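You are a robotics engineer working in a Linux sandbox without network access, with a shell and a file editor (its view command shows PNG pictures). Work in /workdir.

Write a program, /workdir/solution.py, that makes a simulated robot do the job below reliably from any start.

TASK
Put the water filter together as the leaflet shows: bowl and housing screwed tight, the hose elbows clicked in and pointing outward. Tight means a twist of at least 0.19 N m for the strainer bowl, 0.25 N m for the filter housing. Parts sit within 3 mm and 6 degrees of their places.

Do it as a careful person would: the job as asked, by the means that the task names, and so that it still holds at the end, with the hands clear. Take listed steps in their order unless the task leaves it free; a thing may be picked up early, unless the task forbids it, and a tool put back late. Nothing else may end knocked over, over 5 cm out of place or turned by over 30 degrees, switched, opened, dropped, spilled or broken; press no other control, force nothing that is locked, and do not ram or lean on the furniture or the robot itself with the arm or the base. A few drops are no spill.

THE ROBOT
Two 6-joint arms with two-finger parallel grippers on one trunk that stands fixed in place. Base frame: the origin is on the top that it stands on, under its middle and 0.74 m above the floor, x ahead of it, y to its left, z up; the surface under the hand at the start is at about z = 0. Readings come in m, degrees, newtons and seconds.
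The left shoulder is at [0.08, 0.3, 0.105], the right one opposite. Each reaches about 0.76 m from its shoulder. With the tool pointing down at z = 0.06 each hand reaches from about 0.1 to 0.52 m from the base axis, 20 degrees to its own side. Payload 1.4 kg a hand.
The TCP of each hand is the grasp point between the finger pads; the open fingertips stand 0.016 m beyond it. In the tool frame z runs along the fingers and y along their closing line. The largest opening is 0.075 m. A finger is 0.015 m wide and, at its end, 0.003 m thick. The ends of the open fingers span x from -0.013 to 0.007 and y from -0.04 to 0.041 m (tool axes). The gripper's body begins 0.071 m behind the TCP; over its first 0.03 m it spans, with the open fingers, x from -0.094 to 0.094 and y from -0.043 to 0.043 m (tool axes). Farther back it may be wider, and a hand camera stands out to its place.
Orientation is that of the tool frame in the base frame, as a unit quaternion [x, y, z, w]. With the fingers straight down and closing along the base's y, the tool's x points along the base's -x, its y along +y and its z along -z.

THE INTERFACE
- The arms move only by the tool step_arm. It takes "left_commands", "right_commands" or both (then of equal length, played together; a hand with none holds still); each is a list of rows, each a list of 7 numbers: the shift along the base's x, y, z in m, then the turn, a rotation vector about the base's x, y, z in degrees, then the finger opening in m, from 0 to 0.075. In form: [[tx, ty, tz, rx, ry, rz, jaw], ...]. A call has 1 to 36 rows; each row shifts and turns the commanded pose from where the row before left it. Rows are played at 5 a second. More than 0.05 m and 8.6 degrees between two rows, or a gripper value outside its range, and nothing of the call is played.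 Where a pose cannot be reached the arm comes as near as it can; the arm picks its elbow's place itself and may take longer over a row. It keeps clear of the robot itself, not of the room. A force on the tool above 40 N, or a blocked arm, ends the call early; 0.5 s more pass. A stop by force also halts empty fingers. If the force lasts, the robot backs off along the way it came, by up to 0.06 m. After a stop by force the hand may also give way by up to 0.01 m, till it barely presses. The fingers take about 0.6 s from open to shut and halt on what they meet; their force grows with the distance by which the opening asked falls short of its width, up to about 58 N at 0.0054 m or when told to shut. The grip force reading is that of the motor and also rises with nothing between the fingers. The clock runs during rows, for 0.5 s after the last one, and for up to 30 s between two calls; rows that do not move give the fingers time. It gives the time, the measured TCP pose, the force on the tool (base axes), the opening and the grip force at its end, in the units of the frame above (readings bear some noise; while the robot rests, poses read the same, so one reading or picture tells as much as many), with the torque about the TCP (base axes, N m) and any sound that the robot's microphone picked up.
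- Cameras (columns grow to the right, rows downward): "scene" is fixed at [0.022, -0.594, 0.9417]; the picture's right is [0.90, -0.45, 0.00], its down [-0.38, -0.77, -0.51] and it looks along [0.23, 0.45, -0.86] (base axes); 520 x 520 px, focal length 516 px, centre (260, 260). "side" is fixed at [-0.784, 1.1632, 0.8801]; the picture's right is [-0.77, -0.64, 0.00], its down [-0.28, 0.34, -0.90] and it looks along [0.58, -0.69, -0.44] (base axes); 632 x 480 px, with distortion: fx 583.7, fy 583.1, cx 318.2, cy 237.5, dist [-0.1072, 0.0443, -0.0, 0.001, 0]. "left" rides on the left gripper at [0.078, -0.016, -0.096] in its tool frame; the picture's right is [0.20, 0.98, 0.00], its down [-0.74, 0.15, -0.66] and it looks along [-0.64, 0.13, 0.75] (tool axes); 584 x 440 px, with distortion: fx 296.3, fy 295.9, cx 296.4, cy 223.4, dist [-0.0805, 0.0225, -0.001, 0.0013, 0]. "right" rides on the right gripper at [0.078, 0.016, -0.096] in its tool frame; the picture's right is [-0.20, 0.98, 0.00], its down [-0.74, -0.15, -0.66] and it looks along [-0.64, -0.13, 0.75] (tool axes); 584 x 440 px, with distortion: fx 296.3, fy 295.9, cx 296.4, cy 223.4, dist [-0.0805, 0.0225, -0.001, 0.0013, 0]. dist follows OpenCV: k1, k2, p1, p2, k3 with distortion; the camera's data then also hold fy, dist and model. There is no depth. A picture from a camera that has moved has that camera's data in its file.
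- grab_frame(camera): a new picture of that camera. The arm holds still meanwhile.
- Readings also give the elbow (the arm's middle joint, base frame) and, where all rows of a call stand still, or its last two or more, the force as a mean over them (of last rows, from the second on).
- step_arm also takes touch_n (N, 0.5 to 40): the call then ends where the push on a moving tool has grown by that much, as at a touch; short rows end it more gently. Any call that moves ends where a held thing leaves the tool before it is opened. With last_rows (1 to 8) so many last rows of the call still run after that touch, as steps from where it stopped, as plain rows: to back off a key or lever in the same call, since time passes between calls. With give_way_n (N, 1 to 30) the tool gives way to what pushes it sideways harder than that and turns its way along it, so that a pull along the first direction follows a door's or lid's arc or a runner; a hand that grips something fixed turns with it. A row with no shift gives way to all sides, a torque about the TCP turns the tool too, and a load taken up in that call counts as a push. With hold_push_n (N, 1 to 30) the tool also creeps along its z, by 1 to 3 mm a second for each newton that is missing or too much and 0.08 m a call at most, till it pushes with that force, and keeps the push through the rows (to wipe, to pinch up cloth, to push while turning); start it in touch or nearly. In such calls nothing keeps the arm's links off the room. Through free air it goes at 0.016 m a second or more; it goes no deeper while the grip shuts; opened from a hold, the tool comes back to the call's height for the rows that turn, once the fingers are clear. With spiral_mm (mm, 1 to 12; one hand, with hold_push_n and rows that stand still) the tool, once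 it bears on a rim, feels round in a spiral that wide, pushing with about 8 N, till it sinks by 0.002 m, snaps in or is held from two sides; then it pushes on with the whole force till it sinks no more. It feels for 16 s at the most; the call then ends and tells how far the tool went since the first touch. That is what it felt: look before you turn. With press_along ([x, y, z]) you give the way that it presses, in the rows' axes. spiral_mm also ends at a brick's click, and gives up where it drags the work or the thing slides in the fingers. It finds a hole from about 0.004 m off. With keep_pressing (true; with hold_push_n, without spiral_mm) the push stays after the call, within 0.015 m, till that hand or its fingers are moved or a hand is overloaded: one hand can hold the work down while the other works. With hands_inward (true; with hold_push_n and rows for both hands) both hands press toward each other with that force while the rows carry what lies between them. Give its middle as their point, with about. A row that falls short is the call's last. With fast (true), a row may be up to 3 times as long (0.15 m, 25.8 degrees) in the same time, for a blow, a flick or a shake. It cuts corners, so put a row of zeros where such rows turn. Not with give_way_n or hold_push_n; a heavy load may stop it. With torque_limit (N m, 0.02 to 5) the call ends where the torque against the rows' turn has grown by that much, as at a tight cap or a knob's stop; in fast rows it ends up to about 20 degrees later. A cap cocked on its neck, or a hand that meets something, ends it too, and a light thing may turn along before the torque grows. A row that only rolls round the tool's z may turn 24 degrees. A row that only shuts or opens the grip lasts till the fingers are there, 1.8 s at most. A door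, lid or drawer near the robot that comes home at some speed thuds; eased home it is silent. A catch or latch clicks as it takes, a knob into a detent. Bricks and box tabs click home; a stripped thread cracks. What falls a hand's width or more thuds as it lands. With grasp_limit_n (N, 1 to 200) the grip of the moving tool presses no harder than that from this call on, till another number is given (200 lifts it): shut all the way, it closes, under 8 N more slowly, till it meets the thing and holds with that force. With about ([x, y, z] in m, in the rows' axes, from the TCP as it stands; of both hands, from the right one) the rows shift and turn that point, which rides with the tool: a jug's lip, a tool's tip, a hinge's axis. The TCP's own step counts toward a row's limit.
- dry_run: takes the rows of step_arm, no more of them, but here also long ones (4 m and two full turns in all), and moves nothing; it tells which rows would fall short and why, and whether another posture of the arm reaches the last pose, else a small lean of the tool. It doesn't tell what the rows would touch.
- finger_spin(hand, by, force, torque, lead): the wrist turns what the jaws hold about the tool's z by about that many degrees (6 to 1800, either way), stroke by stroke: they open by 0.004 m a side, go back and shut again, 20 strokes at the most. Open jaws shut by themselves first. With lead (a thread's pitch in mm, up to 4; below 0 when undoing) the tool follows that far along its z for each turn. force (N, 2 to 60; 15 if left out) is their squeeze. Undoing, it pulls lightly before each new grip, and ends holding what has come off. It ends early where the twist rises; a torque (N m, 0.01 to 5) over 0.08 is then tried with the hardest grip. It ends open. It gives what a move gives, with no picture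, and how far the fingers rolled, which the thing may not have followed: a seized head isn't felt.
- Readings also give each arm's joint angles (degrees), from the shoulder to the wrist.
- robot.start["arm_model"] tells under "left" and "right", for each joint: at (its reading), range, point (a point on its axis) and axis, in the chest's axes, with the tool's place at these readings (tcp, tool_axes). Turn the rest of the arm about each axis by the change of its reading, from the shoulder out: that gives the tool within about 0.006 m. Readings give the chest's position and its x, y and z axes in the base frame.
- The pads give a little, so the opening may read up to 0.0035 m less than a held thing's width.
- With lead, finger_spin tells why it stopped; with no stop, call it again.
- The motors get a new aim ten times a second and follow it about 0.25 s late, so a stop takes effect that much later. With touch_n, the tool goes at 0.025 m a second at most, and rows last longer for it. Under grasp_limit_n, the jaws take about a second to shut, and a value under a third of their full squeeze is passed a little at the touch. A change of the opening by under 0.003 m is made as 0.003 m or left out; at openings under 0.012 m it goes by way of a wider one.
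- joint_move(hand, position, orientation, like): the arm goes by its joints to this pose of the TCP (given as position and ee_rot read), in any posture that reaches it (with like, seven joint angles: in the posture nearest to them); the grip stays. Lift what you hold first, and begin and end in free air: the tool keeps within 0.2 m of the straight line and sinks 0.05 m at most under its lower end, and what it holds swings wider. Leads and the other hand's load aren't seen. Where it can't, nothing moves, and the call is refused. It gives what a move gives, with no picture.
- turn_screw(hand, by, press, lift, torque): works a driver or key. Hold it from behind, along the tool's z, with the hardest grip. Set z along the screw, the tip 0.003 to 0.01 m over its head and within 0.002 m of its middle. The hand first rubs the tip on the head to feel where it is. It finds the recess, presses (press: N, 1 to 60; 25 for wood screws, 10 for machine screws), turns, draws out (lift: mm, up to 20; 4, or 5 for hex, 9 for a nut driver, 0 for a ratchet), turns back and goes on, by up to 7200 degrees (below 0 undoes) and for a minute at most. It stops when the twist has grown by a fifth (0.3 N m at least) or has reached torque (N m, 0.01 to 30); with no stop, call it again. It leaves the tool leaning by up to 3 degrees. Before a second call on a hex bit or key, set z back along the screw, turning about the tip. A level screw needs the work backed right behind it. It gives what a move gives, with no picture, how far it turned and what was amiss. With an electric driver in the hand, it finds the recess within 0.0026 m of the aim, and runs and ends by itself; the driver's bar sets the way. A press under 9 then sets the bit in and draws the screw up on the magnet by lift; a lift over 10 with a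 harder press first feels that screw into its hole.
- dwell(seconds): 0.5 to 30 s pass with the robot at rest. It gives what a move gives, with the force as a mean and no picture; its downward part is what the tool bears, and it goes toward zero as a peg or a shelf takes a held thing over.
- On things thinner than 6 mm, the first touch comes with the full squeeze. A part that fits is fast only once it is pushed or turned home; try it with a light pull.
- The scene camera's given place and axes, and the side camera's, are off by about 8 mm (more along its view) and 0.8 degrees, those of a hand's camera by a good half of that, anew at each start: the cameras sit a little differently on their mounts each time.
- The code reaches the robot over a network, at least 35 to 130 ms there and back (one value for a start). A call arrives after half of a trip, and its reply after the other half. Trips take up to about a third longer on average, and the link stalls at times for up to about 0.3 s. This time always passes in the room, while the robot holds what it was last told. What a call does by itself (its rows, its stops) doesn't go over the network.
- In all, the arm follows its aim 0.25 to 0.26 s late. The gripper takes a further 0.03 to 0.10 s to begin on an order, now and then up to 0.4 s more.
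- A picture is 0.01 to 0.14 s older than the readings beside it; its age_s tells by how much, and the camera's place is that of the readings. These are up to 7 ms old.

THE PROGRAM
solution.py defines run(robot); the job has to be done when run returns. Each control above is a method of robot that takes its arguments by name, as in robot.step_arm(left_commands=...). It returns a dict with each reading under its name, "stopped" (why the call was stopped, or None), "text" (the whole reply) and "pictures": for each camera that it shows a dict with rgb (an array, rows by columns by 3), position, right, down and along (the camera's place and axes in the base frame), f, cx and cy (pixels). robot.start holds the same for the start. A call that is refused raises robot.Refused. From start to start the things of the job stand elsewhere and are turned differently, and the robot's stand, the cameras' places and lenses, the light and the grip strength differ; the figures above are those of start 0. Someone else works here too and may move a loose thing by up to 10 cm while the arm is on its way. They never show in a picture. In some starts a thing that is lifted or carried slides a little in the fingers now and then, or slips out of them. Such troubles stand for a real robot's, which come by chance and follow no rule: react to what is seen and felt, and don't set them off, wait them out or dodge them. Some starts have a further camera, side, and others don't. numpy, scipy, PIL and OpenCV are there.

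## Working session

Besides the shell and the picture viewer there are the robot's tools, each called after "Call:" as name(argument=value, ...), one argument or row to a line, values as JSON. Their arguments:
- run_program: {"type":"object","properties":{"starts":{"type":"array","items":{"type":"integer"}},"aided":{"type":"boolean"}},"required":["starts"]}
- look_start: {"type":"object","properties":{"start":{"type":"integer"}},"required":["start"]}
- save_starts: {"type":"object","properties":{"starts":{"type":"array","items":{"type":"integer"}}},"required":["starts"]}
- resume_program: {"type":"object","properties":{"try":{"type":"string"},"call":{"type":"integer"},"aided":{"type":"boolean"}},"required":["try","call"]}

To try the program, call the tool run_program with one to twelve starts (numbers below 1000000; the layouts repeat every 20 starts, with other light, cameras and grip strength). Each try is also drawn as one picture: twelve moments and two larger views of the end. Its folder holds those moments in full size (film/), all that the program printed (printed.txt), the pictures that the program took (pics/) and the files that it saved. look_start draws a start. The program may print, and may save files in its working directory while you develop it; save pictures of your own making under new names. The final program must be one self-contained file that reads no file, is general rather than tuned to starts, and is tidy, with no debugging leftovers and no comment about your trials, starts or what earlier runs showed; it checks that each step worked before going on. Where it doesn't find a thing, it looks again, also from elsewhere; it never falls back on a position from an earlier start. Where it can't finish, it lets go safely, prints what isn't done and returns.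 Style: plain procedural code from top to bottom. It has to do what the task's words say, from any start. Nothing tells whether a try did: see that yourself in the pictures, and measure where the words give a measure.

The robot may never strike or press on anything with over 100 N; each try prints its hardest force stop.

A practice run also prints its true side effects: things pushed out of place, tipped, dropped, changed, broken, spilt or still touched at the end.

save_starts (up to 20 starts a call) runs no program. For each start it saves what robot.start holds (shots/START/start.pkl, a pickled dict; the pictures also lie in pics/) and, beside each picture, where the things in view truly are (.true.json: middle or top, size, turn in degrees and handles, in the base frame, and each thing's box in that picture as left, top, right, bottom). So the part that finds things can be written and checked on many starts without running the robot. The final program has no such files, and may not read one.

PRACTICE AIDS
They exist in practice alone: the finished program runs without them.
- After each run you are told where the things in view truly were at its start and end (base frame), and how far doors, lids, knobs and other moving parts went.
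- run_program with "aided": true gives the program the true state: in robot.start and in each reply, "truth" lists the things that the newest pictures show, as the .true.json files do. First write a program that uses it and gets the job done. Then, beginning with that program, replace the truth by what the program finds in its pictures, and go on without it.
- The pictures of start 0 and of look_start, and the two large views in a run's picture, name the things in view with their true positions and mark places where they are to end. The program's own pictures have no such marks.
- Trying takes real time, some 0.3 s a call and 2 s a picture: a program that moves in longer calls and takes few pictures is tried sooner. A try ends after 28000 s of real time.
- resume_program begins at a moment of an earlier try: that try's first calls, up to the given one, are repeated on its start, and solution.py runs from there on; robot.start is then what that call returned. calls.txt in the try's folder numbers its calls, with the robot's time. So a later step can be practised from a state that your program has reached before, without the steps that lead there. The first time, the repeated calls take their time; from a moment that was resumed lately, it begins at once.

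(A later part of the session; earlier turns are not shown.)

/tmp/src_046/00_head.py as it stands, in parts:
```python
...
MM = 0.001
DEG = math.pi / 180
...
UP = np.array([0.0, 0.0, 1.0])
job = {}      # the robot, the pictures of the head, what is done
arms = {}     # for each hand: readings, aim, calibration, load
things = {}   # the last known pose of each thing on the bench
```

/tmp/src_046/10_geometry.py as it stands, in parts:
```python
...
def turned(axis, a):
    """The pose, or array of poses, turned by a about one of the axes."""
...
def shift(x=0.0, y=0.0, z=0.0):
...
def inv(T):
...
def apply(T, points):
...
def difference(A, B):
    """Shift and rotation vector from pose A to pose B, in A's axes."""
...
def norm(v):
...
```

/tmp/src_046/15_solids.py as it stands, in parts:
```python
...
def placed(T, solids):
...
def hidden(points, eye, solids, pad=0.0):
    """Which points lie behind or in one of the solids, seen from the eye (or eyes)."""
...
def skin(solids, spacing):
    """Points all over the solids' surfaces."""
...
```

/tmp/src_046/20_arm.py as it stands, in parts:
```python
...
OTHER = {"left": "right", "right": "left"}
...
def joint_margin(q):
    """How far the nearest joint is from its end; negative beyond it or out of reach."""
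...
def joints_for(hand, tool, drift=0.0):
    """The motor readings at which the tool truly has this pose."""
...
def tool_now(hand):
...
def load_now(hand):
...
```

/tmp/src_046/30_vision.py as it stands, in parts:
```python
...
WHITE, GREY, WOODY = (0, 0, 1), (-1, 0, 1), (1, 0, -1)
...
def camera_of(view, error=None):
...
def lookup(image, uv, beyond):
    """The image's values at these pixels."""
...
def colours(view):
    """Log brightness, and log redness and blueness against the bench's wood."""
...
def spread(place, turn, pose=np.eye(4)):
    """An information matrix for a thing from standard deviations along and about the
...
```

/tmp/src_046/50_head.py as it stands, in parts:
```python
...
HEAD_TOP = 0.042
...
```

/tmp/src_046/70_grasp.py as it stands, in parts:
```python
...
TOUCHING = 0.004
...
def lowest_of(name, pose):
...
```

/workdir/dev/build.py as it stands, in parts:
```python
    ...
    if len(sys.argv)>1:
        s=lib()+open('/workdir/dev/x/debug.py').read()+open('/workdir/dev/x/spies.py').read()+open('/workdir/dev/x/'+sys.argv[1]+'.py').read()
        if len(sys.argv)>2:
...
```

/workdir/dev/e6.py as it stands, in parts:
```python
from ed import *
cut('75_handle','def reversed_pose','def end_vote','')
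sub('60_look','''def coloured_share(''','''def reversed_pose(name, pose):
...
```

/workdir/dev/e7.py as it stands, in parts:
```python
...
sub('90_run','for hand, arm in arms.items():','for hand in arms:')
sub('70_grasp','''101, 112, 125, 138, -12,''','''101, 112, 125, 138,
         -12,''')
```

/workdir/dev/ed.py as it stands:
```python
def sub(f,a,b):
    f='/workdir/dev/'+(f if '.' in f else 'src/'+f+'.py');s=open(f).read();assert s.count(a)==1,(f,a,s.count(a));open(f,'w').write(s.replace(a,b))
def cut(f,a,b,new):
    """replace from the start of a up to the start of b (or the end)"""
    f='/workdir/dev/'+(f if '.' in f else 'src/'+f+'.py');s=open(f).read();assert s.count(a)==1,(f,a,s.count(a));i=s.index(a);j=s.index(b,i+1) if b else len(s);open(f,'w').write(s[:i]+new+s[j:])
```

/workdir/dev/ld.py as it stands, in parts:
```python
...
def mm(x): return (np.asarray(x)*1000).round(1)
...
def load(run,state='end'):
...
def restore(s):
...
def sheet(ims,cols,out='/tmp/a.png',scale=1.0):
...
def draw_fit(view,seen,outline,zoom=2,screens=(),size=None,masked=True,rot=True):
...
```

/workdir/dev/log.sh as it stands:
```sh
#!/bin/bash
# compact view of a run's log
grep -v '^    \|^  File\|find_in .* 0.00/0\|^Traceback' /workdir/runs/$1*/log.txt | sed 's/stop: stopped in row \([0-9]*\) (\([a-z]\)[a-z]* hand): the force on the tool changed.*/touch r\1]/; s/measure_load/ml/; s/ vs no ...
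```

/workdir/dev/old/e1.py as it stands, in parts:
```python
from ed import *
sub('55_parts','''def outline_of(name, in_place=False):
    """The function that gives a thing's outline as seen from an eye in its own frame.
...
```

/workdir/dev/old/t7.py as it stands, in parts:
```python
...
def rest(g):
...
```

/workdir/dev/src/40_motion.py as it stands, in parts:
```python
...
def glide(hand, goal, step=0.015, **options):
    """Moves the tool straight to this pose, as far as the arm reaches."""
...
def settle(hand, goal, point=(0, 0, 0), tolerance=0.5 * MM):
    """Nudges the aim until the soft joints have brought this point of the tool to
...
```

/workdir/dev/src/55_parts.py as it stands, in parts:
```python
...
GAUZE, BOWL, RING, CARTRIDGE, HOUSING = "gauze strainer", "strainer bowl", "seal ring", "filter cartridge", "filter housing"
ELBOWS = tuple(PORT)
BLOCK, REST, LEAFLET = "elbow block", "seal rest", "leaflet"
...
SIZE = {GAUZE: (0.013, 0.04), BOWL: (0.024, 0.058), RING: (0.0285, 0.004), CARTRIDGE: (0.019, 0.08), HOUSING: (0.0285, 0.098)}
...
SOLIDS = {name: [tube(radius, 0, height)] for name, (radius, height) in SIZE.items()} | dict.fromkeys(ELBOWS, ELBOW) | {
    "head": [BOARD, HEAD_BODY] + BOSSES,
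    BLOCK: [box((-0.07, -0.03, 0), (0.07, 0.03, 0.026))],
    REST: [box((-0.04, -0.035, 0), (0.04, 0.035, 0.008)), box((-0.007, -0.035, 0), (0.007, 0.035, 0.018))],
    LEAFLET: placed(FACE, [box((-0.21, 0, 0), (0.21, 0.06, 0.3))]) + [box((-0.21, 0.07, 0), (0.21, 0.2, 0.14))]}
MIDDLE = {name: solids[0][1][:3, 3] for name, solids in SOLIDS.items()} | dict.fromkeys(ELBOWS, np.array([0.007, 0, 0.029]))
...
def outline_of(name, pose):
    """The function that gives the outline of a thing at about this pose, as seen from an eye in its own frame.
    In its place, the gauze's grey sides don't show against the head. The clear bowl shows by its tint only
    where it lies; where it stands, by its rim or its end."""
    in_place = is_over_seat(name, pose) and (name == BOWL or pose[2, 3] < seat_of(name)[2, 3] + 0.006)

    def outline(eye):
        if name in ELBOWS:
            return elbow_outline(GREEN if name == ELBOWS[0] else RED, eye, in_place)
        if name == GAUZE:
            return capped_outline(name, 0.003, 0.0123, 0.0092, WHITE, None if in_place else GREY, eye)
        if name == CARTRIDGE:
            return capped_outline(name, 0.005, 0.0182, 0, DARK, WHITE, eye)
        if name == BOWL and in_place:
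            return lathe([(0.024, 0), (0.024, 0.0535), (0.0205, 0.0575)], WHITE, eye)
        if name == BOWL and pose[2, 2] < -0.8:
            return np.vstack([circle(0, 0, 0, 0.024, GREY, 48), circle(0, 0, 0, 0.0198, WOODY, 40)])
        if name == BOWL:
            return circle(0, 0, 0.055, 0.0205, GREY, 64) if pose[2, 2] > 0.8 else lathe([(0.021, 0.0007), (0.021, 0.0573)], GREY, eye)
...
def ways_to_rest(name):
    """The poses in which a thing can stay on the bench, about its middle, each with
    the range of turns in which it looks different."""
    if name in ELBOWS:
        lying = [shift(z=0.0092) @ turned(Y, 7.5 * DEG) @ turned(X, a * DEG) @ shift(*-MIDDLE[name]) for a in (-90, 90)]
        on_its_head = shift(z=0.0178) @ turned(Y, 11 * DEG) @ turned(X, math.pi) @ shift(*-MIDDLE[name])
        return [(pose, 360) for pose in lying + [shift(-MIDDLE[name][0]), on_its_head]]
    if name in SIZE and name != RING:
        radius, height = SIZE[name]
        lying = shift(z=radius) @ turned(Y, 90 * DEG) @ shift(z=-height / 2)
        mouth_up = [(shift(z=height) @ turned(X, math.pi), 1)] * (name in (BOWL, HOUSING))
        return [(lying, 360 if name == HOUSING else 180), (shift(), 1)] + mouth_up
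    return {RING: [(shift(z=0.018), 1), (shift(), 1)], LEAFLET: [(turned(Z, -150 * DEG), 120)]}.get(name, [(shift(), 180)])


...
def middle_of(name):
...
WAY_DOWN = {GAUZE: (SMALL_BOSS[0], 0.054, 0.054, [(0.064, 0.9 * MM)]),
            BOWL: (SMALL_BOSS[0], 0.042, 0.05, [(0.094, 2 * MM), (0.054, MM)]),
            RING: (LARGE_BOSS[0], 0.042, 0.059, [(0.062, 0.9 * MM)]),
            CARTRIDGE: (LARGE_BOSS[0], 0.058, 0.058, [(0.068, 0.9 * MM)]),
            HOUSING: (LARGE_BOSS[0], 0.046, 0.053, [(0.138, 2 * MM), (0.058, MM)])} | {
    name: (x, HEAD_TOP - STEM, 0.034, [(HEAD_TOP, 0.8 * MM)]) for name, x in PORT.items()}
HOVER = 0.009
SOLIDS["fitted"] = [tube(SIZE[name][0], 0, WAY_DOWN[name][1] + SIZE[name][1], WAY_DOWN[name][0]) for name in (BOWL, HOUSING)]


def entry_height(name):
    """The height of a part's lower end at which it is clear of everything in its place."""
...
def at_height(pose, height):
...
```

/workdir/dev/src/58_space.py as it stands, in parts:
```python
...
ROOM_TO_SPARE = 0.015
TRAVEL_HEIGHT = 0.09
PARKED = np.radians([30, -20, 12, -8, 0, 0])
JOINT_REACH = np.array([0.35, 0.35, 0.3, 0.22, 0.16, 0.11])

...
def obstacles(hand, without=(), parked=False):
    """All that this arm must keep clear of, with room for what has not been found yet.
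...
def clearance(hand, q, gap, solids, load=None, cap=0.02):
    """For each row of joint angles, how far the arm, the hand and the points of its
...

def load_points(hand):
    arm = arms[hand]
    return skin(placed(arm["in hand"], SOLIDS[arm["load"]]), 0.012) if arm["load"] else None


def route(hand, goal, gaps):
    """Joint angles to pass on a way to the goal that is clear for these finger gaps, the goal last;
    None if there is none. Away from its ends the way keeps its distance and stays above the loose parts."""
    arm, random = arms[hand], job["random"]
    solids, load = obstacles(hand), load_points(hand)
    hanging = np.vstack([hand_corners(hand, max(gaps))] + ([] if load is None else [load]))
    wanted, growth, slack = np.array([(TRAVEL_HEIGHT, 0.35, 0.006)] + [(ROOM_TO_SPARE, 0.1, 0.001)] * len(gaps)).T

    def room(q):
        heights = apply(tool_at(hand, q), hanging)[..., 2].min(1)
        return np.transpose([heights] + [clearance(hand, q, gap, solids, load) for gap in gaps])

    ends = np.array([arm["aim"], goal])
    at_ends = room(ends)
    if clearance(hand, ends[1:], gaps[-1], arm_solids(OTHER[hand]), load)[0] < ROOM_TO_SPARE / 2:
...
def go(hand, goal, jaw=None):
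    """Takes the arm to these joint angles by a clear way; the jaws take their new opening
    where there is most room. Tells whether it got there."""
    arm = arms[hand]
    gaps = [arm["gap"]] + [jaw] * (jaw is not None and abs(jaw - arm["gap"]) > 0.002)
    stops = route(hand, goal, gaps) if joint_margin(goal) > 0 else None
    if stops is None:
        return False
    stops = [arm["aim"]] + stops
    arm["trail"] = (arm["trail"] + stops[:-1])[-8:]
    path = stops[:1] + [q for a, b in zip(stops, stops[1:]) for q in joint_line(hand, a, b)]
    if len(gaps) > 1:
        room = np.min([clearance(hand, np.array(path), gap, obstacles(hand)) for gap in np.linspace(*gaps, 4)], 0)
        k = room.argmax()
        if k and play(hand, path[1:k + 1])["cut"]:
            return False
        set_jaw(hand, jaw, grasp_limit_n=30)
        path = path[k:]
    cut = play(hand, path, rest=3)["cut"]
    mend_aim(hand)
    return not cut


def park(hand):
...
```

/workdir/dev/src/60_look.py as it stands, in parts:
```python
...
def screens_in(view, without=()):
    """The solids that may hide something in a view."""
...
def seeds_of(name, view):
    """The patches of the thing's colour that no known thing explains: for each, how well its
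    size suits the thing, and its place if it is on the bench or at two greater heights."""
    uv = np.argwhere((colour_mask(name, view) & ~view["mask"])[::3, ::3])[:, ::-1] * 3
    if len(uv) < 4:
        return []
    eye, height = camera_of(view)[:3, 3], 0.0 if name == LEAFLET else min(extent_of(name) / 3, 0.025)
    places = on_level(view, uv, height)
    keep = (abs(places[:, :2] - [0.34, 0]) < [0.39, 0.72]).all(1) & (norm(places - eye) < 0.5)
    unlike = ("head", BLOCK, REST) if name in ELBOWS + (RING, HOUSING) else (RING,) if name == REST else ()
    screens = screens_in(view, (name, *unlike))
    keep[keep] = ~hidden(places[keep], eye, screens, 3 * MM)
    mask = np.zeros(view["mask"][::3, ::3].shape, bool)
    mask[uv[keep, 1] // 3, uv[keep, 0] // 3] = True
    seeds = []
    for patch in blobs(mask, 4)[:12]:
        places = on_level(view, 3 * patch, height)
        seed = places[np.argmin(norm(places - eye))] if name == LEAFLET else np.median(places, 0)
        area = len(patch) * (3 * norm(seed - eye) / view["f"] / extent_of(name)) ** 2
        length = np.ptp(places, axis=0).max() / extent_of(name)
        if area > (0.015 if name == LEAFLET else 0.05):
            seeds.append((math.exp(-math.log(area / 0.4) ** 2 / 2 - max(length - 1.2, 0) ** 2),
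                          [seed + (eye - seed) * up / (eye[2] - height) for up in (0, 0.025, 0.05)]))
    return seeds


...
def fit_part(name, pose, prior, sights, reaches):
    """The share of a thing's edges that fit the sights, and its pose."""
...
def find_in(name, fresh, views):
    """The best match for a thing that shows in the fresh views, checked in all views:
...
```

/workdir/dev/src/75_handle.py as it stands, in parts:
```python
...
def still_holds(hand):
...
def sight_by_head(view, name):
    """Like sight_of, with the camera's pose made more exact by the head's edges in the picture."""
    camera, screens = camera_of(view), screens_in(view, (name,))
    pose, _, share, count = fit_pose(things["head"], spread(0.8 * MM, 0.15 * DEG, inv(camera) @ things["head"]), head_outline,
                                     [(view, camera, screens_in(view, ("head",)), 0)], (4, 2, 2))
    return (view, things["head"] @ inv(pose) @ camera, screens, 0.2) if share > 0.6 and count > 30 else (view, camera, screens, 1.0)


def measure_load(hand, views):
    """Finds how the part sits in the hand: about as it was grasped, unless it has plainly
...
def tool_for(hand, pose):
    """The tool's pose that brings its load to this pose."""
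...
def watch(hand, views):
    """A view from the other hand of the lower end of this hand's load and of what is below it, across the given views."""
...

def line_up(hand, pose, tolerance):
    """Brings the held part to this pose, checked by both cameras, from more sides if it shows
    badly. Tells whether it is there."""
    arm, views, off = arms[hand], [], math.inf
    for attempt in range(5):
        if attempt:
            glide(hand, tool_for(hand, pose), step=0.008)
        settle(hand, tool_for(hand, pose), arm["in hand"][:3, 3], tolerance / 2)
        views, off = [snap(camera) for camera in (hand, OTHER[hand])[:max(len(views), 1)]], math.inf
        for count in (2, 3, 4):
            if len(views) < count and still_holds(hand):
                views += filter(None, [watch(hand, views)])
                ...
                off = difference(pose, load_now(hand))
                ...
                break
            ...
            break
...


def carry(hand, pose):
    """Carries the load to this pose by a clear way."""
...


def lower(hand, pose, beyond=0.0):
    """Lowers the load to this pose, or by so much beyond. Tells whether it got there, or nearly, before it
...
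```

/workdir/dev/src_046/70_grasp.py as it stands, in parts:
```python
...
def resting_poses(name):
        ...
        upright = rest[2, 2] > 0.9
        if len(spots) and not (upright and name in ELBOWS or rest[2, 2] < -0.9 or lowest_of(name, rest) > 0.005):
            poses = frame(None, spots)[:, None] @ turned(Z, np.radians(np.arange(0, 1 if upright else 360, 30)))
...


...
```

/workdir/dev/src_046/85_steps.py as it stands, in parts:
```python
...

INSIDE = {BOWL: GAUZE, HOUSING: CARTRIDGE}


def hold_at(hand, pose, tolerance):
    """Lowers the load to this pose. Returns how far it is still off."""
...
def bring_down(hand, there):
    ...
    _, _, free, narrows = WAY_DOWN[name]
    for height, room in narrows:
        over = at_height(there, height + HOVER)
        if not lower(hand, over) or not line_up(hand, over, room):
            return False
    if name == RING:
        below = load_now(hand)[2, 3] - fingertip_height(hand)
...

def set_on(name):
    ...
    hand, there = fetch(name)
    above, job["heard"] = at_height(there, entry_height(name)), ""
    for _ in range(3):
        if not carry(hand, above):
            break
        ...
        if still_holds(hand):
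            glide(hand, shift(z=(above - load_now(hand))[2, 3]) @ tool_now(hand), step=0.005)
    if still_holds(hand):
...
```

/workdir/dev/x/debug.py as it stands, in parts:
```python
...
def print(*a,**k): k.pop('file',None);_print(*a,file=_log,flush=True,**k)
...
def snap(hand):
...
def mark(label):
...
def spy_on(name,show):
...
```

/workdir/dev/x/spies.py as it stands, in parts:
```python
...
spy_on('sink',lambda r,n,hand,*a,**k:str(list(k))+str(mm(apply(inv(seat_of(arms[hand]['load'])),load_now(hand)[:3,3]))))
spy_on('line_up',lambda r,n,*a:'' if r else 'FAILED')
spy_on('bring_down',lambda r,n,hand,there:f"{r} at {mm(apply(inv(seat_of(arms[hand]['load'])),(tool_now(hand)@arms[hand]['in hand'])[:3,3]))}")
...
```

View /tmp/a.png

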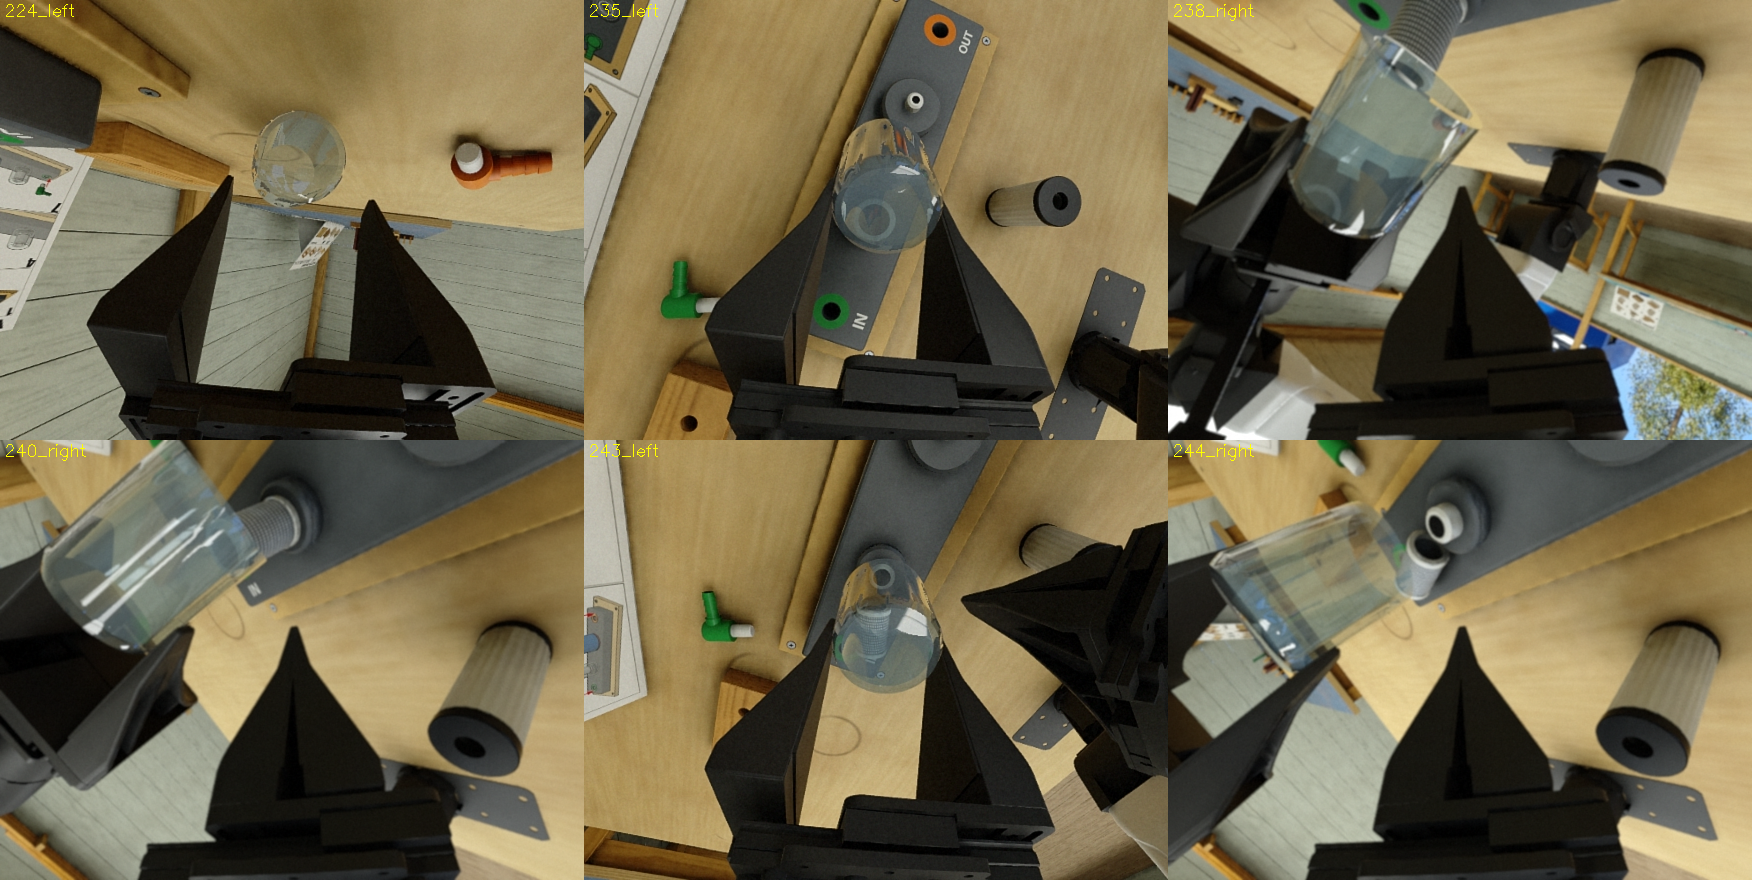

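```bash
cd /workdir/dev; python3 - <<'E'
import glob,re
n=0
for f in sorted(glob.glob('/workdir/runs/0[2345]*/log.txt')):
    cur='';last=None
    for l in open(f):
        if 'plan_for' in l: cur=l.strip()[9:70];last=None;n+=1
        if 'measure_load True' in l and 'nominal' in l:
            v=[float(x) for x in re.findall(r'-?\d+\.\d*',l.split('nominal')[1])]
            if last and len(v)==6 and max(abs(a-b) for a,b in zip(v[:5],last[:5]))>3: print(f.split('/')[-2],cur,last,v)
            last=v
print(n)
E
cat > t73.py <<'E'
from ld import *
import re
for r in sorted(glob.glob('/workdir/runs/050*')+glob.glob('/workdir/runs/047*'))[int(sys.argv[1])::2]:
    D,V=load(r);out=r.split('/')[-1];cur=None
    for l in open(r+'/log.txt'):
        if 'plan_for' in l: cur=BOWL if BOWL in l else HOUSING if HOUSING in l else None;out+=' |'*bool(cur)
        if cur and 'measure_load True' in l:
            ks=eval(re.search(r'views (\[.*?\])',l).group(1));restore(V[ks[-1]]['state']);inner={BOWL:GAUZE,HOUSING:CARTRIDGE}[cur]
            h=[h for h in arms if arms[h]['load']][0];z=load_now(h)[2,3]
            if cur==HOUSING and z<0.1: continue
            sights=[sight_by_head(V[k],inner) for k in ks]
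            if cur==BOWL: sights=[(v,c,screens_in(v,(GAUZE,BOWL)),s) for v,c,_,s in sights]
            f=lambda P:fit_part(inner,P,spread(MM,DEG),sights,(4,2,2))[0]
            out+=f' {cur[-4:]}{z*1000:.0f}:{f(things[inner]):.2f}/{f(shift(0.008,0.008,0.005)@things[inner]):.2f}'
    for m in D['marks']:
        if m[0]==BOWL+' done':
            vs=[v for v in V if v['call']<=m[1]][-4:];restore(m[2])
            for a in (vs[:2],vs[2:]):
                sights=[(v,c,screens_in(v,(GAUZE,BOWL)),s) for v,c,_,s in [sight_by_head(v,GAUZE) for v in a]]
                f=lambda P:fit_part(GAUZE,P,spread(MM,DEG),sights,(4,2,2))[0]
                out+=f' thru:{f(things[GAUZE]):.2f}/{f(shift(0.008,0.008,0.005)@things[GAUZE]):.2f}'
    print(out,flush=True)
E
(timeout 550 python3 t73.py 0 > /tmp/o0 2>&1 &) ; timeout 550 python3 t73.py 1 > /tmp/o1 2>&1; sleep 8; cat /tmp/o0 /tmp/o1
```

```text
038_start35 filter cartridge left merit 0.86 lean -24 w38 [2.4, -0.7, -8.7, -0.3, -1.5, -0.0] [14.7, -0.6, -8.2, -0.6, -11.4, 0.0]
042_start36 strainer bowl left merit 0.69 lean 58 w48 [-20.2, -0.8, -0.5, -0.6, 9.2, 0.0] [-19.9, -0.6, -0.2, -0.8, 5.9, 0.0]
042_start36 orange elbow left merit 0.71 lean 50 w48 [-2.9, 2.1, 1.8, 1.5, 3.0, 0.1] [-1.9, -1.9, 1.5, -4.5, 2.5, -0.0]
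043_start29 orange elbow left merit 0.69 lean 58 w48 [-0.4, 1.9, 2.2, 0.8, 0.3, 0.3] [-1.4, -5.7, 2.8, -10.9, 1.1, 0.4]
500
047_start117 | | bowl104:0.93/0.13 bowl103:0.84/0.13 bowl64:0.68/0.27 bowl64:0.77/0.21 | sing147:0.36/0.02 thru:0.89/0.11 thru:0.72/0.16
047_start45 | bowl103:0.66/0.31 bowl104:0.70/0.23 bowl62:0.69/0.30 | sing147:0.84/0.37 thru:0.68/0.15 thru:0.69/0.12
047_start49 | | bowl103:0.78/0.14 bowl103:0.75/0.13 bowl62:0.81/0.17 bowl62:0.79/0.16 | sing147:0.98/0.04 sing146:0.98/0.05 thru:0.89/0.10 thru:0.67/0.15
047_start52 | bowl103:0.93/0.21 bowl63:0.63/0.16 | sing147:0.91/0.06 thru:0.80/0.23 thru:0.64/0.30
050_start137 | | | bowl103:0.90/0.27 bowl103:0.88/0.26 bowl64:0.72/0.32 bowl63:0.73/0.34 | sing146:0.86/0.03 thru:0.94/0.19 thru:0.88/0.24
050_start62 | bowl103:0.80/0.25 bowl62:0.75/0.41 | sing147:0.89/0.05 thru:0.86/0.31 thru:0.90/0.25
050_start66 | bowl103:0.82/0.22 bowl63:0.68/0.28 bowl63:0.66/0.24 | sing147:0.84/0.04 thru:0.93/0.13 thru:0.90/0.22
050_start70 | bowl103:0.68/0.43 bowl103:0.67/0.43 bowl64:0.65/0.29 bowl62:0.77/0.25 | sing147:0.88/0.07 thru:0.94/0.13 thru:0.81/0.31
047_start43 | | bowl103:0.83/0.25 bowl63:0.75/0.24 bowl63:0.69/0.22 | | sing145:0.69/0.01 thru:0.58/0.06 thru:0.73/0.15
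047_start47 | bowl104:0.92/0.27 bowl102:0.90/0.27 bowl63:0.80/0.28 | sing147:0.87/0.04 thru:0.88/0.29 thru:0.74/0.27
047_start51 | bowl104:0.97/0.10 bowl62:0.59/0.23 bowl63:0.63/0.28 | sing148:0.89/0.04 thru:0.90/0.19 thru:0.81/0.31
047_start58 | | bowl102:0.86/0.25 bowl64:0.63/0.24 | sing146:0.63/0.04 sing148:0.75/0.01 thru:0.84/0.15 thru:0.80/0.17
050_start61 | bowl104:0.75/0.10 bowl64:0.77/0.12 bowl63:0.76/0.12 | sing145:0.83/0.03 sing147:0.83/0.03 thru:0.77/0.16 thru:0.75/0.21
050_start64 | bowl103:0.70/0.14 bowl103:0.73/0.19 bowl62:0.72/0.34 bowl62:0.75/0.28 bowl63:0.61/0.18 bowl64:0.62/0.32 | | | sing146:0.64/0.03 sing148:0.64/0.04 thru:0.91/0.06 thru:0.69/0.16
050_start68 | bowl104:0.77/0.15 bowl63:0.75/0.22 bowl63:0.61/0.35 bowl63:0.61/0.34 | sing147:0.91/0.05 thru:0.67/0.09 thru:0.67/0.28
050_start75 | bowl104:0.83/0.19 bowl102:0.90/0.34 bowl63:0.56/0.42 | sing148:0.79/0.05 sing147:0.79/0.04 thru:0.79/0.28 thru:0.77/0.35
```

```bash
cd /workdir/dev; python3 - <<'E'
from ed import *
sub('58_space','''TRAVEL_HEIGHT = 0.09
''','''TRAVEL_HEIGHT = 0.09
SLIDE = 0.018   # how far a load may have slid in the fingers unseen
''')
sub('58_space','''def load_points(hand):
    arm = arms[hand]
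    return skin(placed(arm["in hand"], SOLIDS[arm["load"]]), 0.012) if arm["load"] else None


def route(hand, goal, gaps):
    """Joint angles to pass on a way to the goal that is clear for these finger gaps, the goal last;
    None if there is none. Away from its ends the way keeps its distance and stays above the loose parts."""
    arm, random = arms[hand], job["random"]
    solids, load = obstacles(hand), load_points(hand)
''','''def load_points(hand, pad=0.0):
    arm = arms[hand]
    if not arm["load"]:
        return None
    return skin([(is_round, arm["in hand"] @ pose, half + pad) for is_round, pose, half in SOLIDS[arm["load"]]], 0.012)


def route(hand, goal, gaps, pad=0.0):
    """Joint angles to pass on a way to the goal that is clear for these finger gaps and a load larger by pad, the goal
    last; None if there is none. Away from its ends the way keeps its distance and stays above the loose parts."""
    arm, random = arms[hand], job["random"]
    solids, load = obstacles(hand), load_points(hand)
    shapes = [(gap, load) for gap in gaps] + [(gaps[0], load_points(hand, pad))] * (pad > 0)
''')
sub('58_space','''[(ROOM_TO_SPARE, 0.1, 0.001)] * len(gaps)).T''','''[(ROOM_TO_SPARE, 0.1, 0.001)] * len(shapes)).T''')
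sub('58_space','''[clearance(hand, q, gap, solids, load) for gap in gaps])''','''[clearance(hand, q, gap, solids, points) for gap, points in shapes])''')
sub('58_space','''    stops = route(hand, goal, gaps) if joint_margin(goal) > 0 else None
    if stops is None:
''','''    stops = joint_margin(goal) > 0 and (arm["load"] and route(hand, goal, gaps, 0.012) or route(hand, goal, gaps))
    if not stops:
''')
sub('75_handle','''    camera, screens = camera_of(view), screens_in(view, (name,))
    pose, _, share''','''    camera, screens = camera_of(view), screens_in(view, (name, BOWL) if name == GAUZE else (name,))
    pose, _, share''')
cut('75_handle','def line_up(','def carry(','''def shows_inner_part(hand, views):
    """Whether the part that belongs under the load stands in its place, as long as it can be seen."""
    name = arms[hand]["load"]
    if name not in INSIDE or name == HOUSING and load_now(hand)[2, 3] < middle_of(CARTRIDGE)[2]:
        return True
    sights = [sight_by_head(view, INSIDE[name]) for view in views]
    return fit_part(INSIDE[name], things[INSIDE[name]], spread(MM, DEG), sights, (4, 2, 2))[0] > 0.5


def check_load(hand, cameras):
    """Measures the load from these cameras as they stand, and from more sides if it shows badly.
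    Returns the views; none if they don't show all to be in order."""
    views = [snap(camera) for camera in cameras]
    for count in (2, 3, 4):
        if len(views) < count and still_holds(hand):
            views += filter(None, [watch(hand, views)])
        if (count > 2 or arms[hand]["load"] != BOWL) and still_holds(hand) and measure_load(hand, views) and shows_inner_part(hand, views):
            return views
    return []


def raise_to(hand, pose):
    """Lifts the load straight up if it hangs lower than it would at this pose."""
    name = arms[hand]["load"]
    sunk = lowest_of(name, pose) - lowest_of(name, load_now(hand))
    if sunk > 3 * MM:
        glide(hand, shift(z=sunk) @ tool_now(hand), step=0.005)


def line_up(hand, pose, tolerance):
    """Brings the held part to this pose, checked by both cameras. Tells whether it is there."""
    views = []
    for attempt in range(5):
        raise_to(hand, pose)
        if attempt:
            glide(hand, tool_for(hand, pose), step=0.008)
        elif not lower(hand, pose):
            return False
        settle(hand, tool_for(hand, pose), arms[hand]["in hand"][:3, 3], tolerance / 2)
        views = check_load(hand, [view["hand"] for view in views[:2]] or [hand])
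        off = difference(pose, load_now(hand))
        off = max(norm(off[:2]), 0.03 * norm(off[3:5]))
        if not views or off < tolerance * (0.8 + 0.2 * attempt):
            break
    return park(OTHER[hand]) and bool(views) and off < 3 * MM


''')
sub('85_steps','''INSIDE = {BOWL: GAUZE, HOUSING: CARTRIDGE}


''','''def high_over(hand, there):
    """The load's pose above its place; where the arm reaches so high, with room for a slide in the fingers."""
    arm = arms[hand]
    poses = [at_height(there, entry_height(arm["load"]) + spare) for spare in (SLIDE, SLIDE / 2, 0)]
    for pose in poses[:-1]:
        q = joints_for(hand, tool_for(hand, pose))
        if joint_margin(q) > 3 * DEG and clearance(hand, q[None], arm["gap"], obstacles(hand), load_points(hand))[0] > 2 * TOUCHING:
            return pose
    return poses[-1]


''')
sub('55_parts','''HOVER = 0.009
''','''HOVER = 0.009
INSIDE = {BOWL: GAUZE, HOUSING: CARTRIDGE}
''')
sub('85_steps','''    for height, room in narrows:
        over = at_height(there, height + HOVER)
        if not lower(hand, over) or not line_up(hand, over, room):
            return False
''','''    seen = check_load(hand, [hand])
    if not (park(OTHER[hand]) and seen and all(line_up(hand, at_height(there, height + HOVER), room) for height, room in narrows)):
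        return False
''')
sub('85_steps','''    above, job["heard"] = at_height(there, entry_height(name)), ""
    for _ in range(3):
        if not carry(hand, above):''','''    job["heard"] = ""
    for _ in range(3):
        if not carry(hand, high_over(hand, there)):''')
sub('85_steps','''            glide(hand, shift(z=(above - load_now(hand))[2, 3]) @ tool_now(hand), step=0.005)''','''            raise_to(hand, high_over(hand, there))''')
sub('x/spies.py','''spy_on('line_up',''','''spy_on('high_over',lambda r,n,hand,there:'' if r[2,3]-entry_height(arms[hand]['load'])>0.017 else f"spare {mm(r[2,3]-entry_height(arms[hand]['load']))}")
spy_on('shows_inner_part',lambda r,n,*a:'' if r else 'False')
spy_on('route',lambda r,n,hand,goal,gaps,pad=0:'' if r else f'FAILED pad {pad}')
spy_on('raise_to',lambda r,n,*a:'raised' if n else '')
spy_on('line_up',''')
E
sed -n 25,110p src/58_space.py; cat x/recover.py x/bowlx.py
```

```text
    if job["unknown"]:
        solids.append(box((0.1, -0.7, 0), (0.8, 0.7, job["unknown"])))
    return solids


def clearance(hand, q, gap, solids, load=None, cap=0.02):
    """For each row of joint angles, how far the arm, the hand and the points of its
    load stay from the solids and from the upper arm."""
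    frames = true_links(hand, q, 0.0, arms[hand]["error"])
    tool = frames[-1]
    tips = FINGER_POINTS[:, 2] > -0.01
    groups = [(tool, finger_points(side, gap)[part], pad) for side in (-1, 1) for part, pad in ((tips, -0.004), (~tips, 0.0))]
    groups += [(tool, GRIPPER_POINTS, 0.003), (tool, skin(camera_solids(hand), 0.015), 0.006), (frames[4], LIMB_POINTS[4], 0.005)]
    groups += [] if load is None else [(tool, load, 0.0)]
    own = [nearness(inv(frames[1]) @ poses, points, LIMBS[1], cap + pad) - pad for poses, points, pad in groups]
    groups += [(frames[k], LIMB_POINTS[k], 0.008) for k in (2, 3)] + [(frames[1], UPPER_ARM_POINTS, 0.008)]
    return np.min(own + [nearness(poses, points, solids, cap + pad) - pad for poses, points, pad in groups], 0)


def load_points(hand, pad=0.0):
    arm = arms[hand]
    if not arm["load"]:
        return None
    return skin([(is_round, arm["in hand"] @ pose, half + pad) for is_round, pose, half in SOLIDS[arm["load"]]], 0.012)


def route(hand, goal, gaps, pad=0.0):
    """Joint angles to pass on a way to the goal that is clear for these finger gaps and a load larger by pad, the goal
    last; None if there is none. Away from its ends the way keeps its distance and stays above the loose parts."""
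    arm, random = arms[hand], job["random"]
    solids, load = obstacles(hand), load_points(hand)
    shapes = [(gap, load) for gap in gaps] + [(gaps[0], load_points(hand, pad))] * (pad > 0)
    hanging = np.vstack([hand_corners(hand, max(gaps))] + ([] if load is None else [load]))
    wanted, growth, slack = np.array([(TRAVEL_HEIGHT, 0.35, 0.006)] + [(ROOM_TO_SPARE, 0.1, 0.001)] * len(shapes)).T

    def room(q):
        heights = apply(tool_at(hand, q), hanging)[..., 2].min(1)
        return np.transpose([heights] + [clearance(hand, q, gap, solids, points) for gap, points in shapes])

    ends = np.array([arm["aim"], goal])
    at_ends = room(ends)
    if clearance(hand, ends[1:], gaps[-1], arm_solids(OTHER[hand]), load)[0] < ROOM_TO_SPARE / 2:
        return None

    def clear(q):
        away = norm((q[:, None] - ends) * JOINT_REACH)[..., None]
        return np.all(room(q) > np.minimum((at_ends + np.maximum(away - 0.01, 0) * growth).min(1), wanted) - slack, 1)

    def leg_is_clear(a, b):
        return clear(np.linspace(a, b, int(norm((b - a) * JOINT_REACH) / 0.008) + 3)).all()

    if leg_is_clear(*ends):
        return [goal]
    for count in (60, 200, 200):
        tools = tool_at(hand, ends)
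        raised = joints_for(hand, np.array([shift(*(UP * up - back * T[:3, 2])) @ T for T in tools
                                            for up in (0, 0.03, 0.06, 0.1) for back in (0, 0.03, 0.06) if up + back]))
        mixed = ends[0] + (ends[1] - ends[0]) * np.clip(random.uniform(-0.3, 1.3, (count, 1)), 0, 1)
        mixed[:, 1:] += (PARKED[1:] - mixed[:, 1:]) * random.uniform(0, 1, (count, 1)) * (random.random((count, 5)) < 0.8)
        nodes = np.vstack([raised, *arm["trail"], np.clip(mixed + random.normal(0, count / 1200, (count, 6)), LOW + 0.06, HIGH - 0.06)])
        nodes = nodes[joint_margin(nodes) > 2 * DEG]
        nodes = np.vstack([ends, nodes[clear(nodes)]])
        cost = norm((nodes[:, None] - nodes) * JOINT_REACH) + 0.04
        cost[0, 1] = cost[1, 0] = np.inf
        checked = set()
        for _ in range(2 * count):
            before = dijkstra(cost, indices=0, return_predecessors=True)[1]
            if before[1] < 0:
                break
            way = [1]
            while way[0] != 0:
                way.insert(0, before[way[0]])
            for a, b in zip(way, way[1:]):
                if (a, b) not in checked and not leg_is_clear(nodes[a], nodes[b]):
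                    cost[a, b] = cost[b, a] = np.inf
                    break
                checked.add((a, b))
            else:
                return list(nodes[way[1:]])
    return None


def go(hand, goal, jaw=None):
    """Takes the arm to these joint angles by a clear way; the jaws take their new opening
    where there is most room. Tells whether it got there."""
    arm = arms[hand]
def body(robot):
    name=begin(robot).rpartition(' ')[0]
    set_aside([h for h in arms if arms[h]['load']][0])
    install(name);mark(name+' done')
    for hand in arms: park(hand)
run=guarded(body)
def many(hand,label,n):
    mark(label)
    vs=[snap(hand)] if arms[hand]['load'] else []
    for k in range(n):
        solids_of();foot=things[BOWL][:3,3]
        points=np.vstack([circle(0,0,z,0.02,LIGHT,8)[:,:3] for z in (-0.01,0.005,0.05)])+foot
        v=look_at(free_hands(),points,(0.13,0.22),((10,25),(25,40),(40,60))[k%3],bonus=from_another_side(foot,vs,0.5),without=(BOWL,'head',GAUZE))
        if v is not None: vs.append(v)
    for h in free_hands(): park(h)
def body(robot):
    begin(robot)
    hand,there=fetch(BOWL)
    carry(hand,at_height(there,entry_height(BOWL)))
    hold_at(hand,at_height(there,0.103),MM);many(hand,'high',3)
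    hold_at(hand,at_height(there,0.065),0.5*MM);many(hand,'low',6)
    hold_at(hand,at_height(there,0.0575),0.5*MM)
    sink(hand,0.009);snap(hand);sink(hand,0.004,spiral_mm=4);mark('sunk');snap(hand)
    let_go(hand);snap(hand);back_off(hand);snap(hand)
    many(hand,'stands',6)
run=guarded(body)
```

```bash
cd /workdir/dev; python3 - <<'E'
from ed import *
sub('75_handle','''        if not views or off < tolerance * (0.8 + 0.2 * attempt):
            break
''','''        if not views or off < tolerance * (0.8 + 0.2 * attempt):
            break
        if off > 5 * MM and park(OTHER[hand]):
            del views[1:]
''')
E
cat x/full.py > x/knock.py; cat >> x/knock.py <<'E'
STEPS=1
_bd=bring_down;_done=[]
def bring_down(hand,there):
    name=arms[hand]['load']
    if name in INSIDE and not _done:
        _done.append(1);start=tool_now(hand);d=things['head'][:3,KAX]*KS;top=WAY_DOWN[name][3][0][0];r=SIZE[name][0]+SIZE[INSIDE[name]][0]+0.004
        down=load_now(hand)[2,3]-top+0.008
        glide(hand,shift(*(d*r))@start);glide(hand,shift(*(d*r-UP*down))@start);glide(hand,shift(*(d*0.005-UP*down))@start,step=0.008);glide(hand,start);mark('knocked')
    return _bd(hand,there)
KAX,KS=0,1
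E
python3 build.py knock 050_start61 'gauze strainer done'
```

```text
resume 050_start61 call 140
```

Call:
resume_program(
  try="050_start61",
  call=140,
  aided=true,
)

```text
start 61: the program ran to its end; ended at 835 s after 137 calls; force stops 0; side effects: none; picture: runs/052_start61/film.png
truly, at the start (base frame, m): gauze strainer middle [0.453, 0.143, 0.02], turned -48.0 degrees; seal ring middle [0.232, -0.177, 0.02], turned 81.0 degrees; filter cartridge middle [0.44, 0.035, 0.04], turned 135.0 degrees; strainer bowl middle [0.332, 0.453, 0.024], turned -121.0 degrees; filter housing middle [0.439, -0.262, 0.029], turned -119.0 degrees; hose elbow middle [0.232, 0.034, 0.008], turned 174.0 degrees; hose elbow middle [0.261, 0.267, 0.008], turned 7.0 degrees; elbow block middle [0.425, 0.29, 0.013], turned -90.0 degrees; seal rest middle [0.232, -0.177, 0.009], turned -99.0 degrees; filter leaflet middle [0.662, 0.006, 0.133], turned -94.0 degrees
truly, at the end (base frame, m): gauze strainer middle [0.345, 0.081, 0.061], turned 59.0 degrees; seal ring middle [0.232, -0.177, 0.02], turned 81.0 degrees; filter cartridge middle [0.44, 0.035, 0.04], turned 135.0 degrees; strainer bowl middle [0.325, 0.323, 0.024], turned -88.0 degrees; filter housing middle [0.439, -0.262, 0.029], turned -119.0 degrees; hose elbow middle [0.232, 0.034, 0.008], turned 174.0 degrees; hose elbow middle [0.261, 0.267, 0.008], turned 7.0 degrees; seal rest middle [0.232, -0.177, 0.009], turned -99.0 degrees; elbow block middle [0.425, 0.29, 0.013], turned -90.0 degrees; filter leaflet middle [0.662, 0.006, 0.133], turned -94.0 degrees
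EXC Unfinished('the gauze strainer was not found') ['strainer bowl aside']
```

```bash
cd /workdir/dev; ./log.sh 052 300
```

```text
 find_open_end [(0, 0.0), (1, 0.0), (2, 1.6), (3, 1.7), (4, 1.9)]
 plan_for bowl left merit 0.76 lean 42 w48
 close_on True gap 46.7 force 30.5
== mark knocked call 165 view 6
 ml True [6, 7, 8] [0.7 0.7 1.6] [ 0.5 -0.6 -0. ]
 shows_inner_part False
 ml True [6, 7, 8, 9] [1.3 0.8 1.7] [ 0.5 -1.2 -0. ]
 shows_inner_part False
 bring_down False at [ 0.9 -1.6 82.4]
 ml True [10, 11, 12] [ 0.5 -0.5 1.8] [-0.9 -1.2 -0. ]
 shows_inner_part False
 ml True [10, 11, 12, 13] [ 0.3 -0.3 1.9] [-0.5 -1. -0. ]
 shows_inner_part False
 bring_down False at [ 1.9 -2.2 81.9]
 ml True [14, 15, 16] [ 0.4 -0.1 1.5] [-0.2 -0.9 -0. ]
 shows_inner_part False
 ml True [14, 15, 16, 17] [0.2 0.1 1.6] [ 0.4 -0.3 0. ]
 shows_inner_part False
 bring_down False at [ 0.4 -3. 80.4]
 [ 203 touch r10]
 set_aside done
== mark bowl aside call 207 view 18
 find_on_head gauze None
 find_in gauze 0.26/2
 find_in gauze 0.29/2
 find_in gauze 0.52/1
 find_in gauze 0.37/3
 find_in gauze 0.35/3
 find_in gauze 0.35/3
 find_in gauze 0.35/3
<run_path>.Unfinished: the gauze was not found
```

```bash
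cd /workdir/dev; cat > t74.py <<'E'
from ld import *
D,V=load('052')
sheet([V[k]['rgb'][::-1,::-1] for k in range(20,28)],4,scale=0.75);print('ok',len(V))
E
python3 t74.py
```

```text
ok 44
```

View /tmp/a.png

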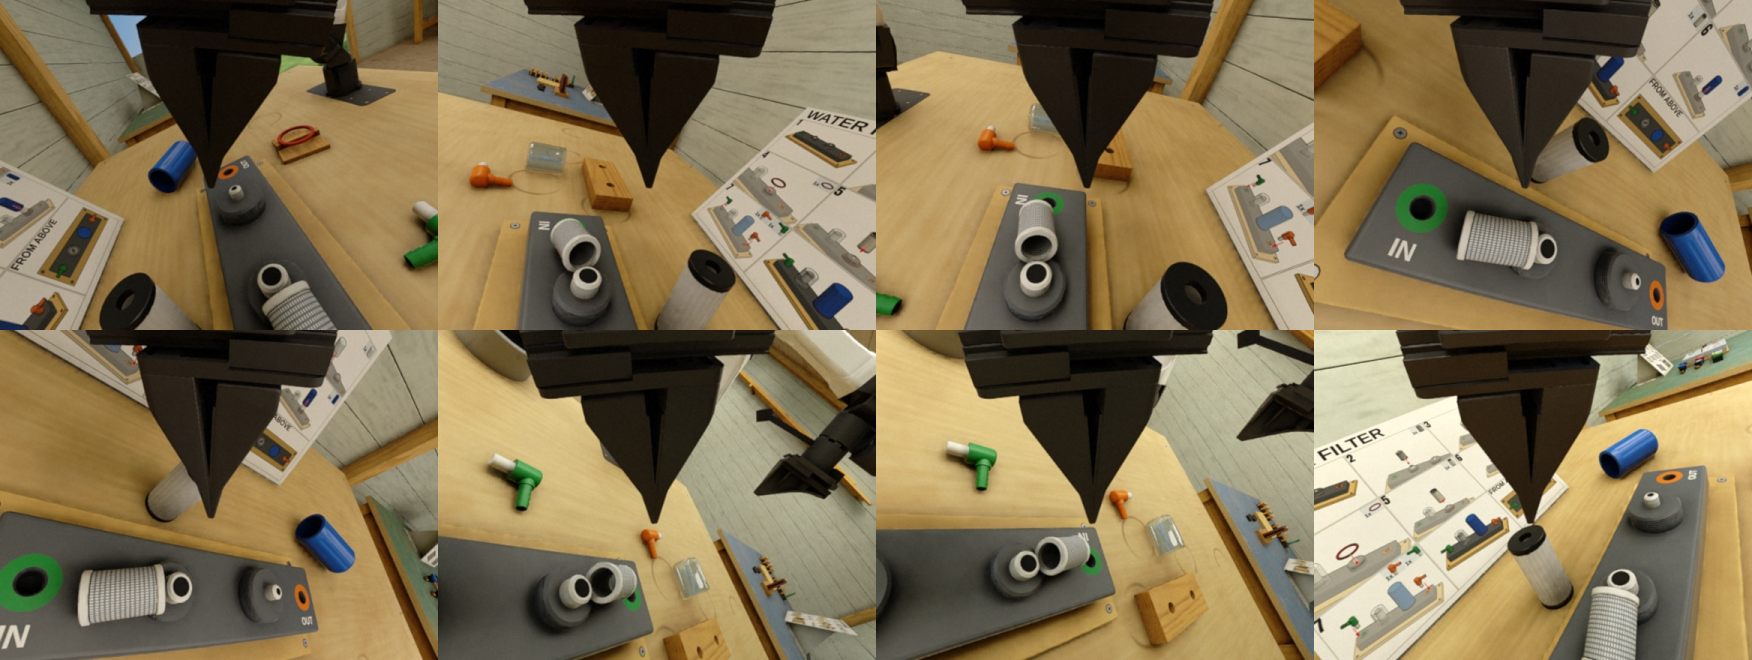

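```bash
cd /workdir/dev; python3 - <<'E'
from ed import *
sub('55_parts','''        mouth_up = [(shift(z=height) @ turned(X, math.pi), 1)] * (name in (BOWL, HOUSING))
        return [(lying, 360 if name == HOUSING else 180), (shift(), 1)] + mouth_up
''','''        propped = shift(z=radius + 0.006) @ turned(Y, 90 * DEG + 0.013 / height) @ shift(z=-height / 2)
        mouth_up = shift(z=height) @ turned(X, math.pi)
        return [(lying, 360 if name == HOUSING else 180), (shift(), 1), (mouth_up, 1) if name in INSIDE else (propped, 360)]
''')
sub('70_grasp','or rest[2, 2] < -0.9 or','or rest[2, 2] < -0.1 or')
sub('55_parts','''WHITE, None if in_place else GREY, eye)''','''WHITE, None if in_place else WHITE if lies_high else GREY, eye)''')
sub('55_parts','''+ 0.006)

    def outline(eye):''','''+ 0.006)
    lies_high = abs(pose[2, 2]) < 0.6 and pose[2, 3] > HEAD_TOP

    def outline(eye):''')
sub('60_look','''    unlike = ("head", BLOCK, REST) if name in ELBOWS + (RING, HOUSING) else (RING,) if name == REST else ()
    screens = screens_in(view, (name, *unlike))
    keep[keep] = ~hidden(places[keep], eye, screens, 3 * MM)
''','''    bright = name in ELBOWS + (RING, HOUSING)
    unlike = (BLOCK, REST) if bright else (RING,) if name == REST else ()
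    keep[keep] = ~hidden(places[keep], eye, screens_in(view, (name, "head", *unlike)), 3 * MM)
    unlike_head = lookup(colours(view)[0], uv, -1) > -0.3 if name in (GAUZE, CARTRIDGE) else bright
    keep &= unlike_head | ~hidden(places, eye, placed(things["head"], SOLIDS["head"]), 3 * MM)
''')
E
cat > t75.py <<'E'
from ld import *
import time
D,V=load('052');restore(V[28]['state']);things.pop(GAUZE,None);ims=[]
for k in range(20,44,2):
    t=time.time();vs=V[k:k+2];s,p,c=find_in(GAUZE,vs,vs)
    print(k,round(s,2),c,None if p is None else (mm(apply(p,MIDDLE[GAUZE])),p[:3,2].round(2)),round(time.time()-t,1))
    if p is not None and k<28: ims+=[draw_fit(v,inv(camera_of(v))@p,outline_of(GAUZE,p),2,size=(400,360)) for v in vs]
sheet(ims,4);print('ok')
E
python3 t75.py
```

```text
20 0.45 1 (array([  80.2, -193.4,   21.4]), array([-0.63,  0.69, -0.35])) 0.7
22 0.11 1 (array([ 381. , -206.7,   18.2]), array([ 0.93, -0.14, -0.34])) 0.9
24 0.01 1 (array([ 320.6, -182.2,   12.3]), array([-0.15,  0.99, -0.  ])) 0.7
26 0.2 1 (array([ 541.7, -187.6,   22. ]), array([ 0.37, -0.88, -0.31])) 0.6
28 0.95 2 (array([346.9,  73.3,  58.4]), array([-0.1 ,  0.93, -0.35])) 2.3
30 0.0 0 None 1.0
32 0.52 1 (array([-17.8, 150. ,   6.7]), array([-0.45,  0.89, -0.01])) 1.6
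34 0.37 2 (array([392.5, 184. ,  19. ]), array([ 0.12,  0.94, -0.3 ])) 1.8
36 0.36 2 (array([ 552.4, -102.1,   22.7]), array([ 0.21, -0.95, -0.25])) 2.1
38 0.22 1 (array([105.6, 345.5,  19.4]), array([-0.37, -0.88, -0.31])) 1.1
40 0.16 1 (array([565.3,  20.8,  23.5]), array([ 0.2 , -0.95, -0.22])) 0.4
42 0.32 2 (array([410.5, 151.1,  18.1]), array([ 0.79,  0.54, -0.29])) 1.5
ok
```

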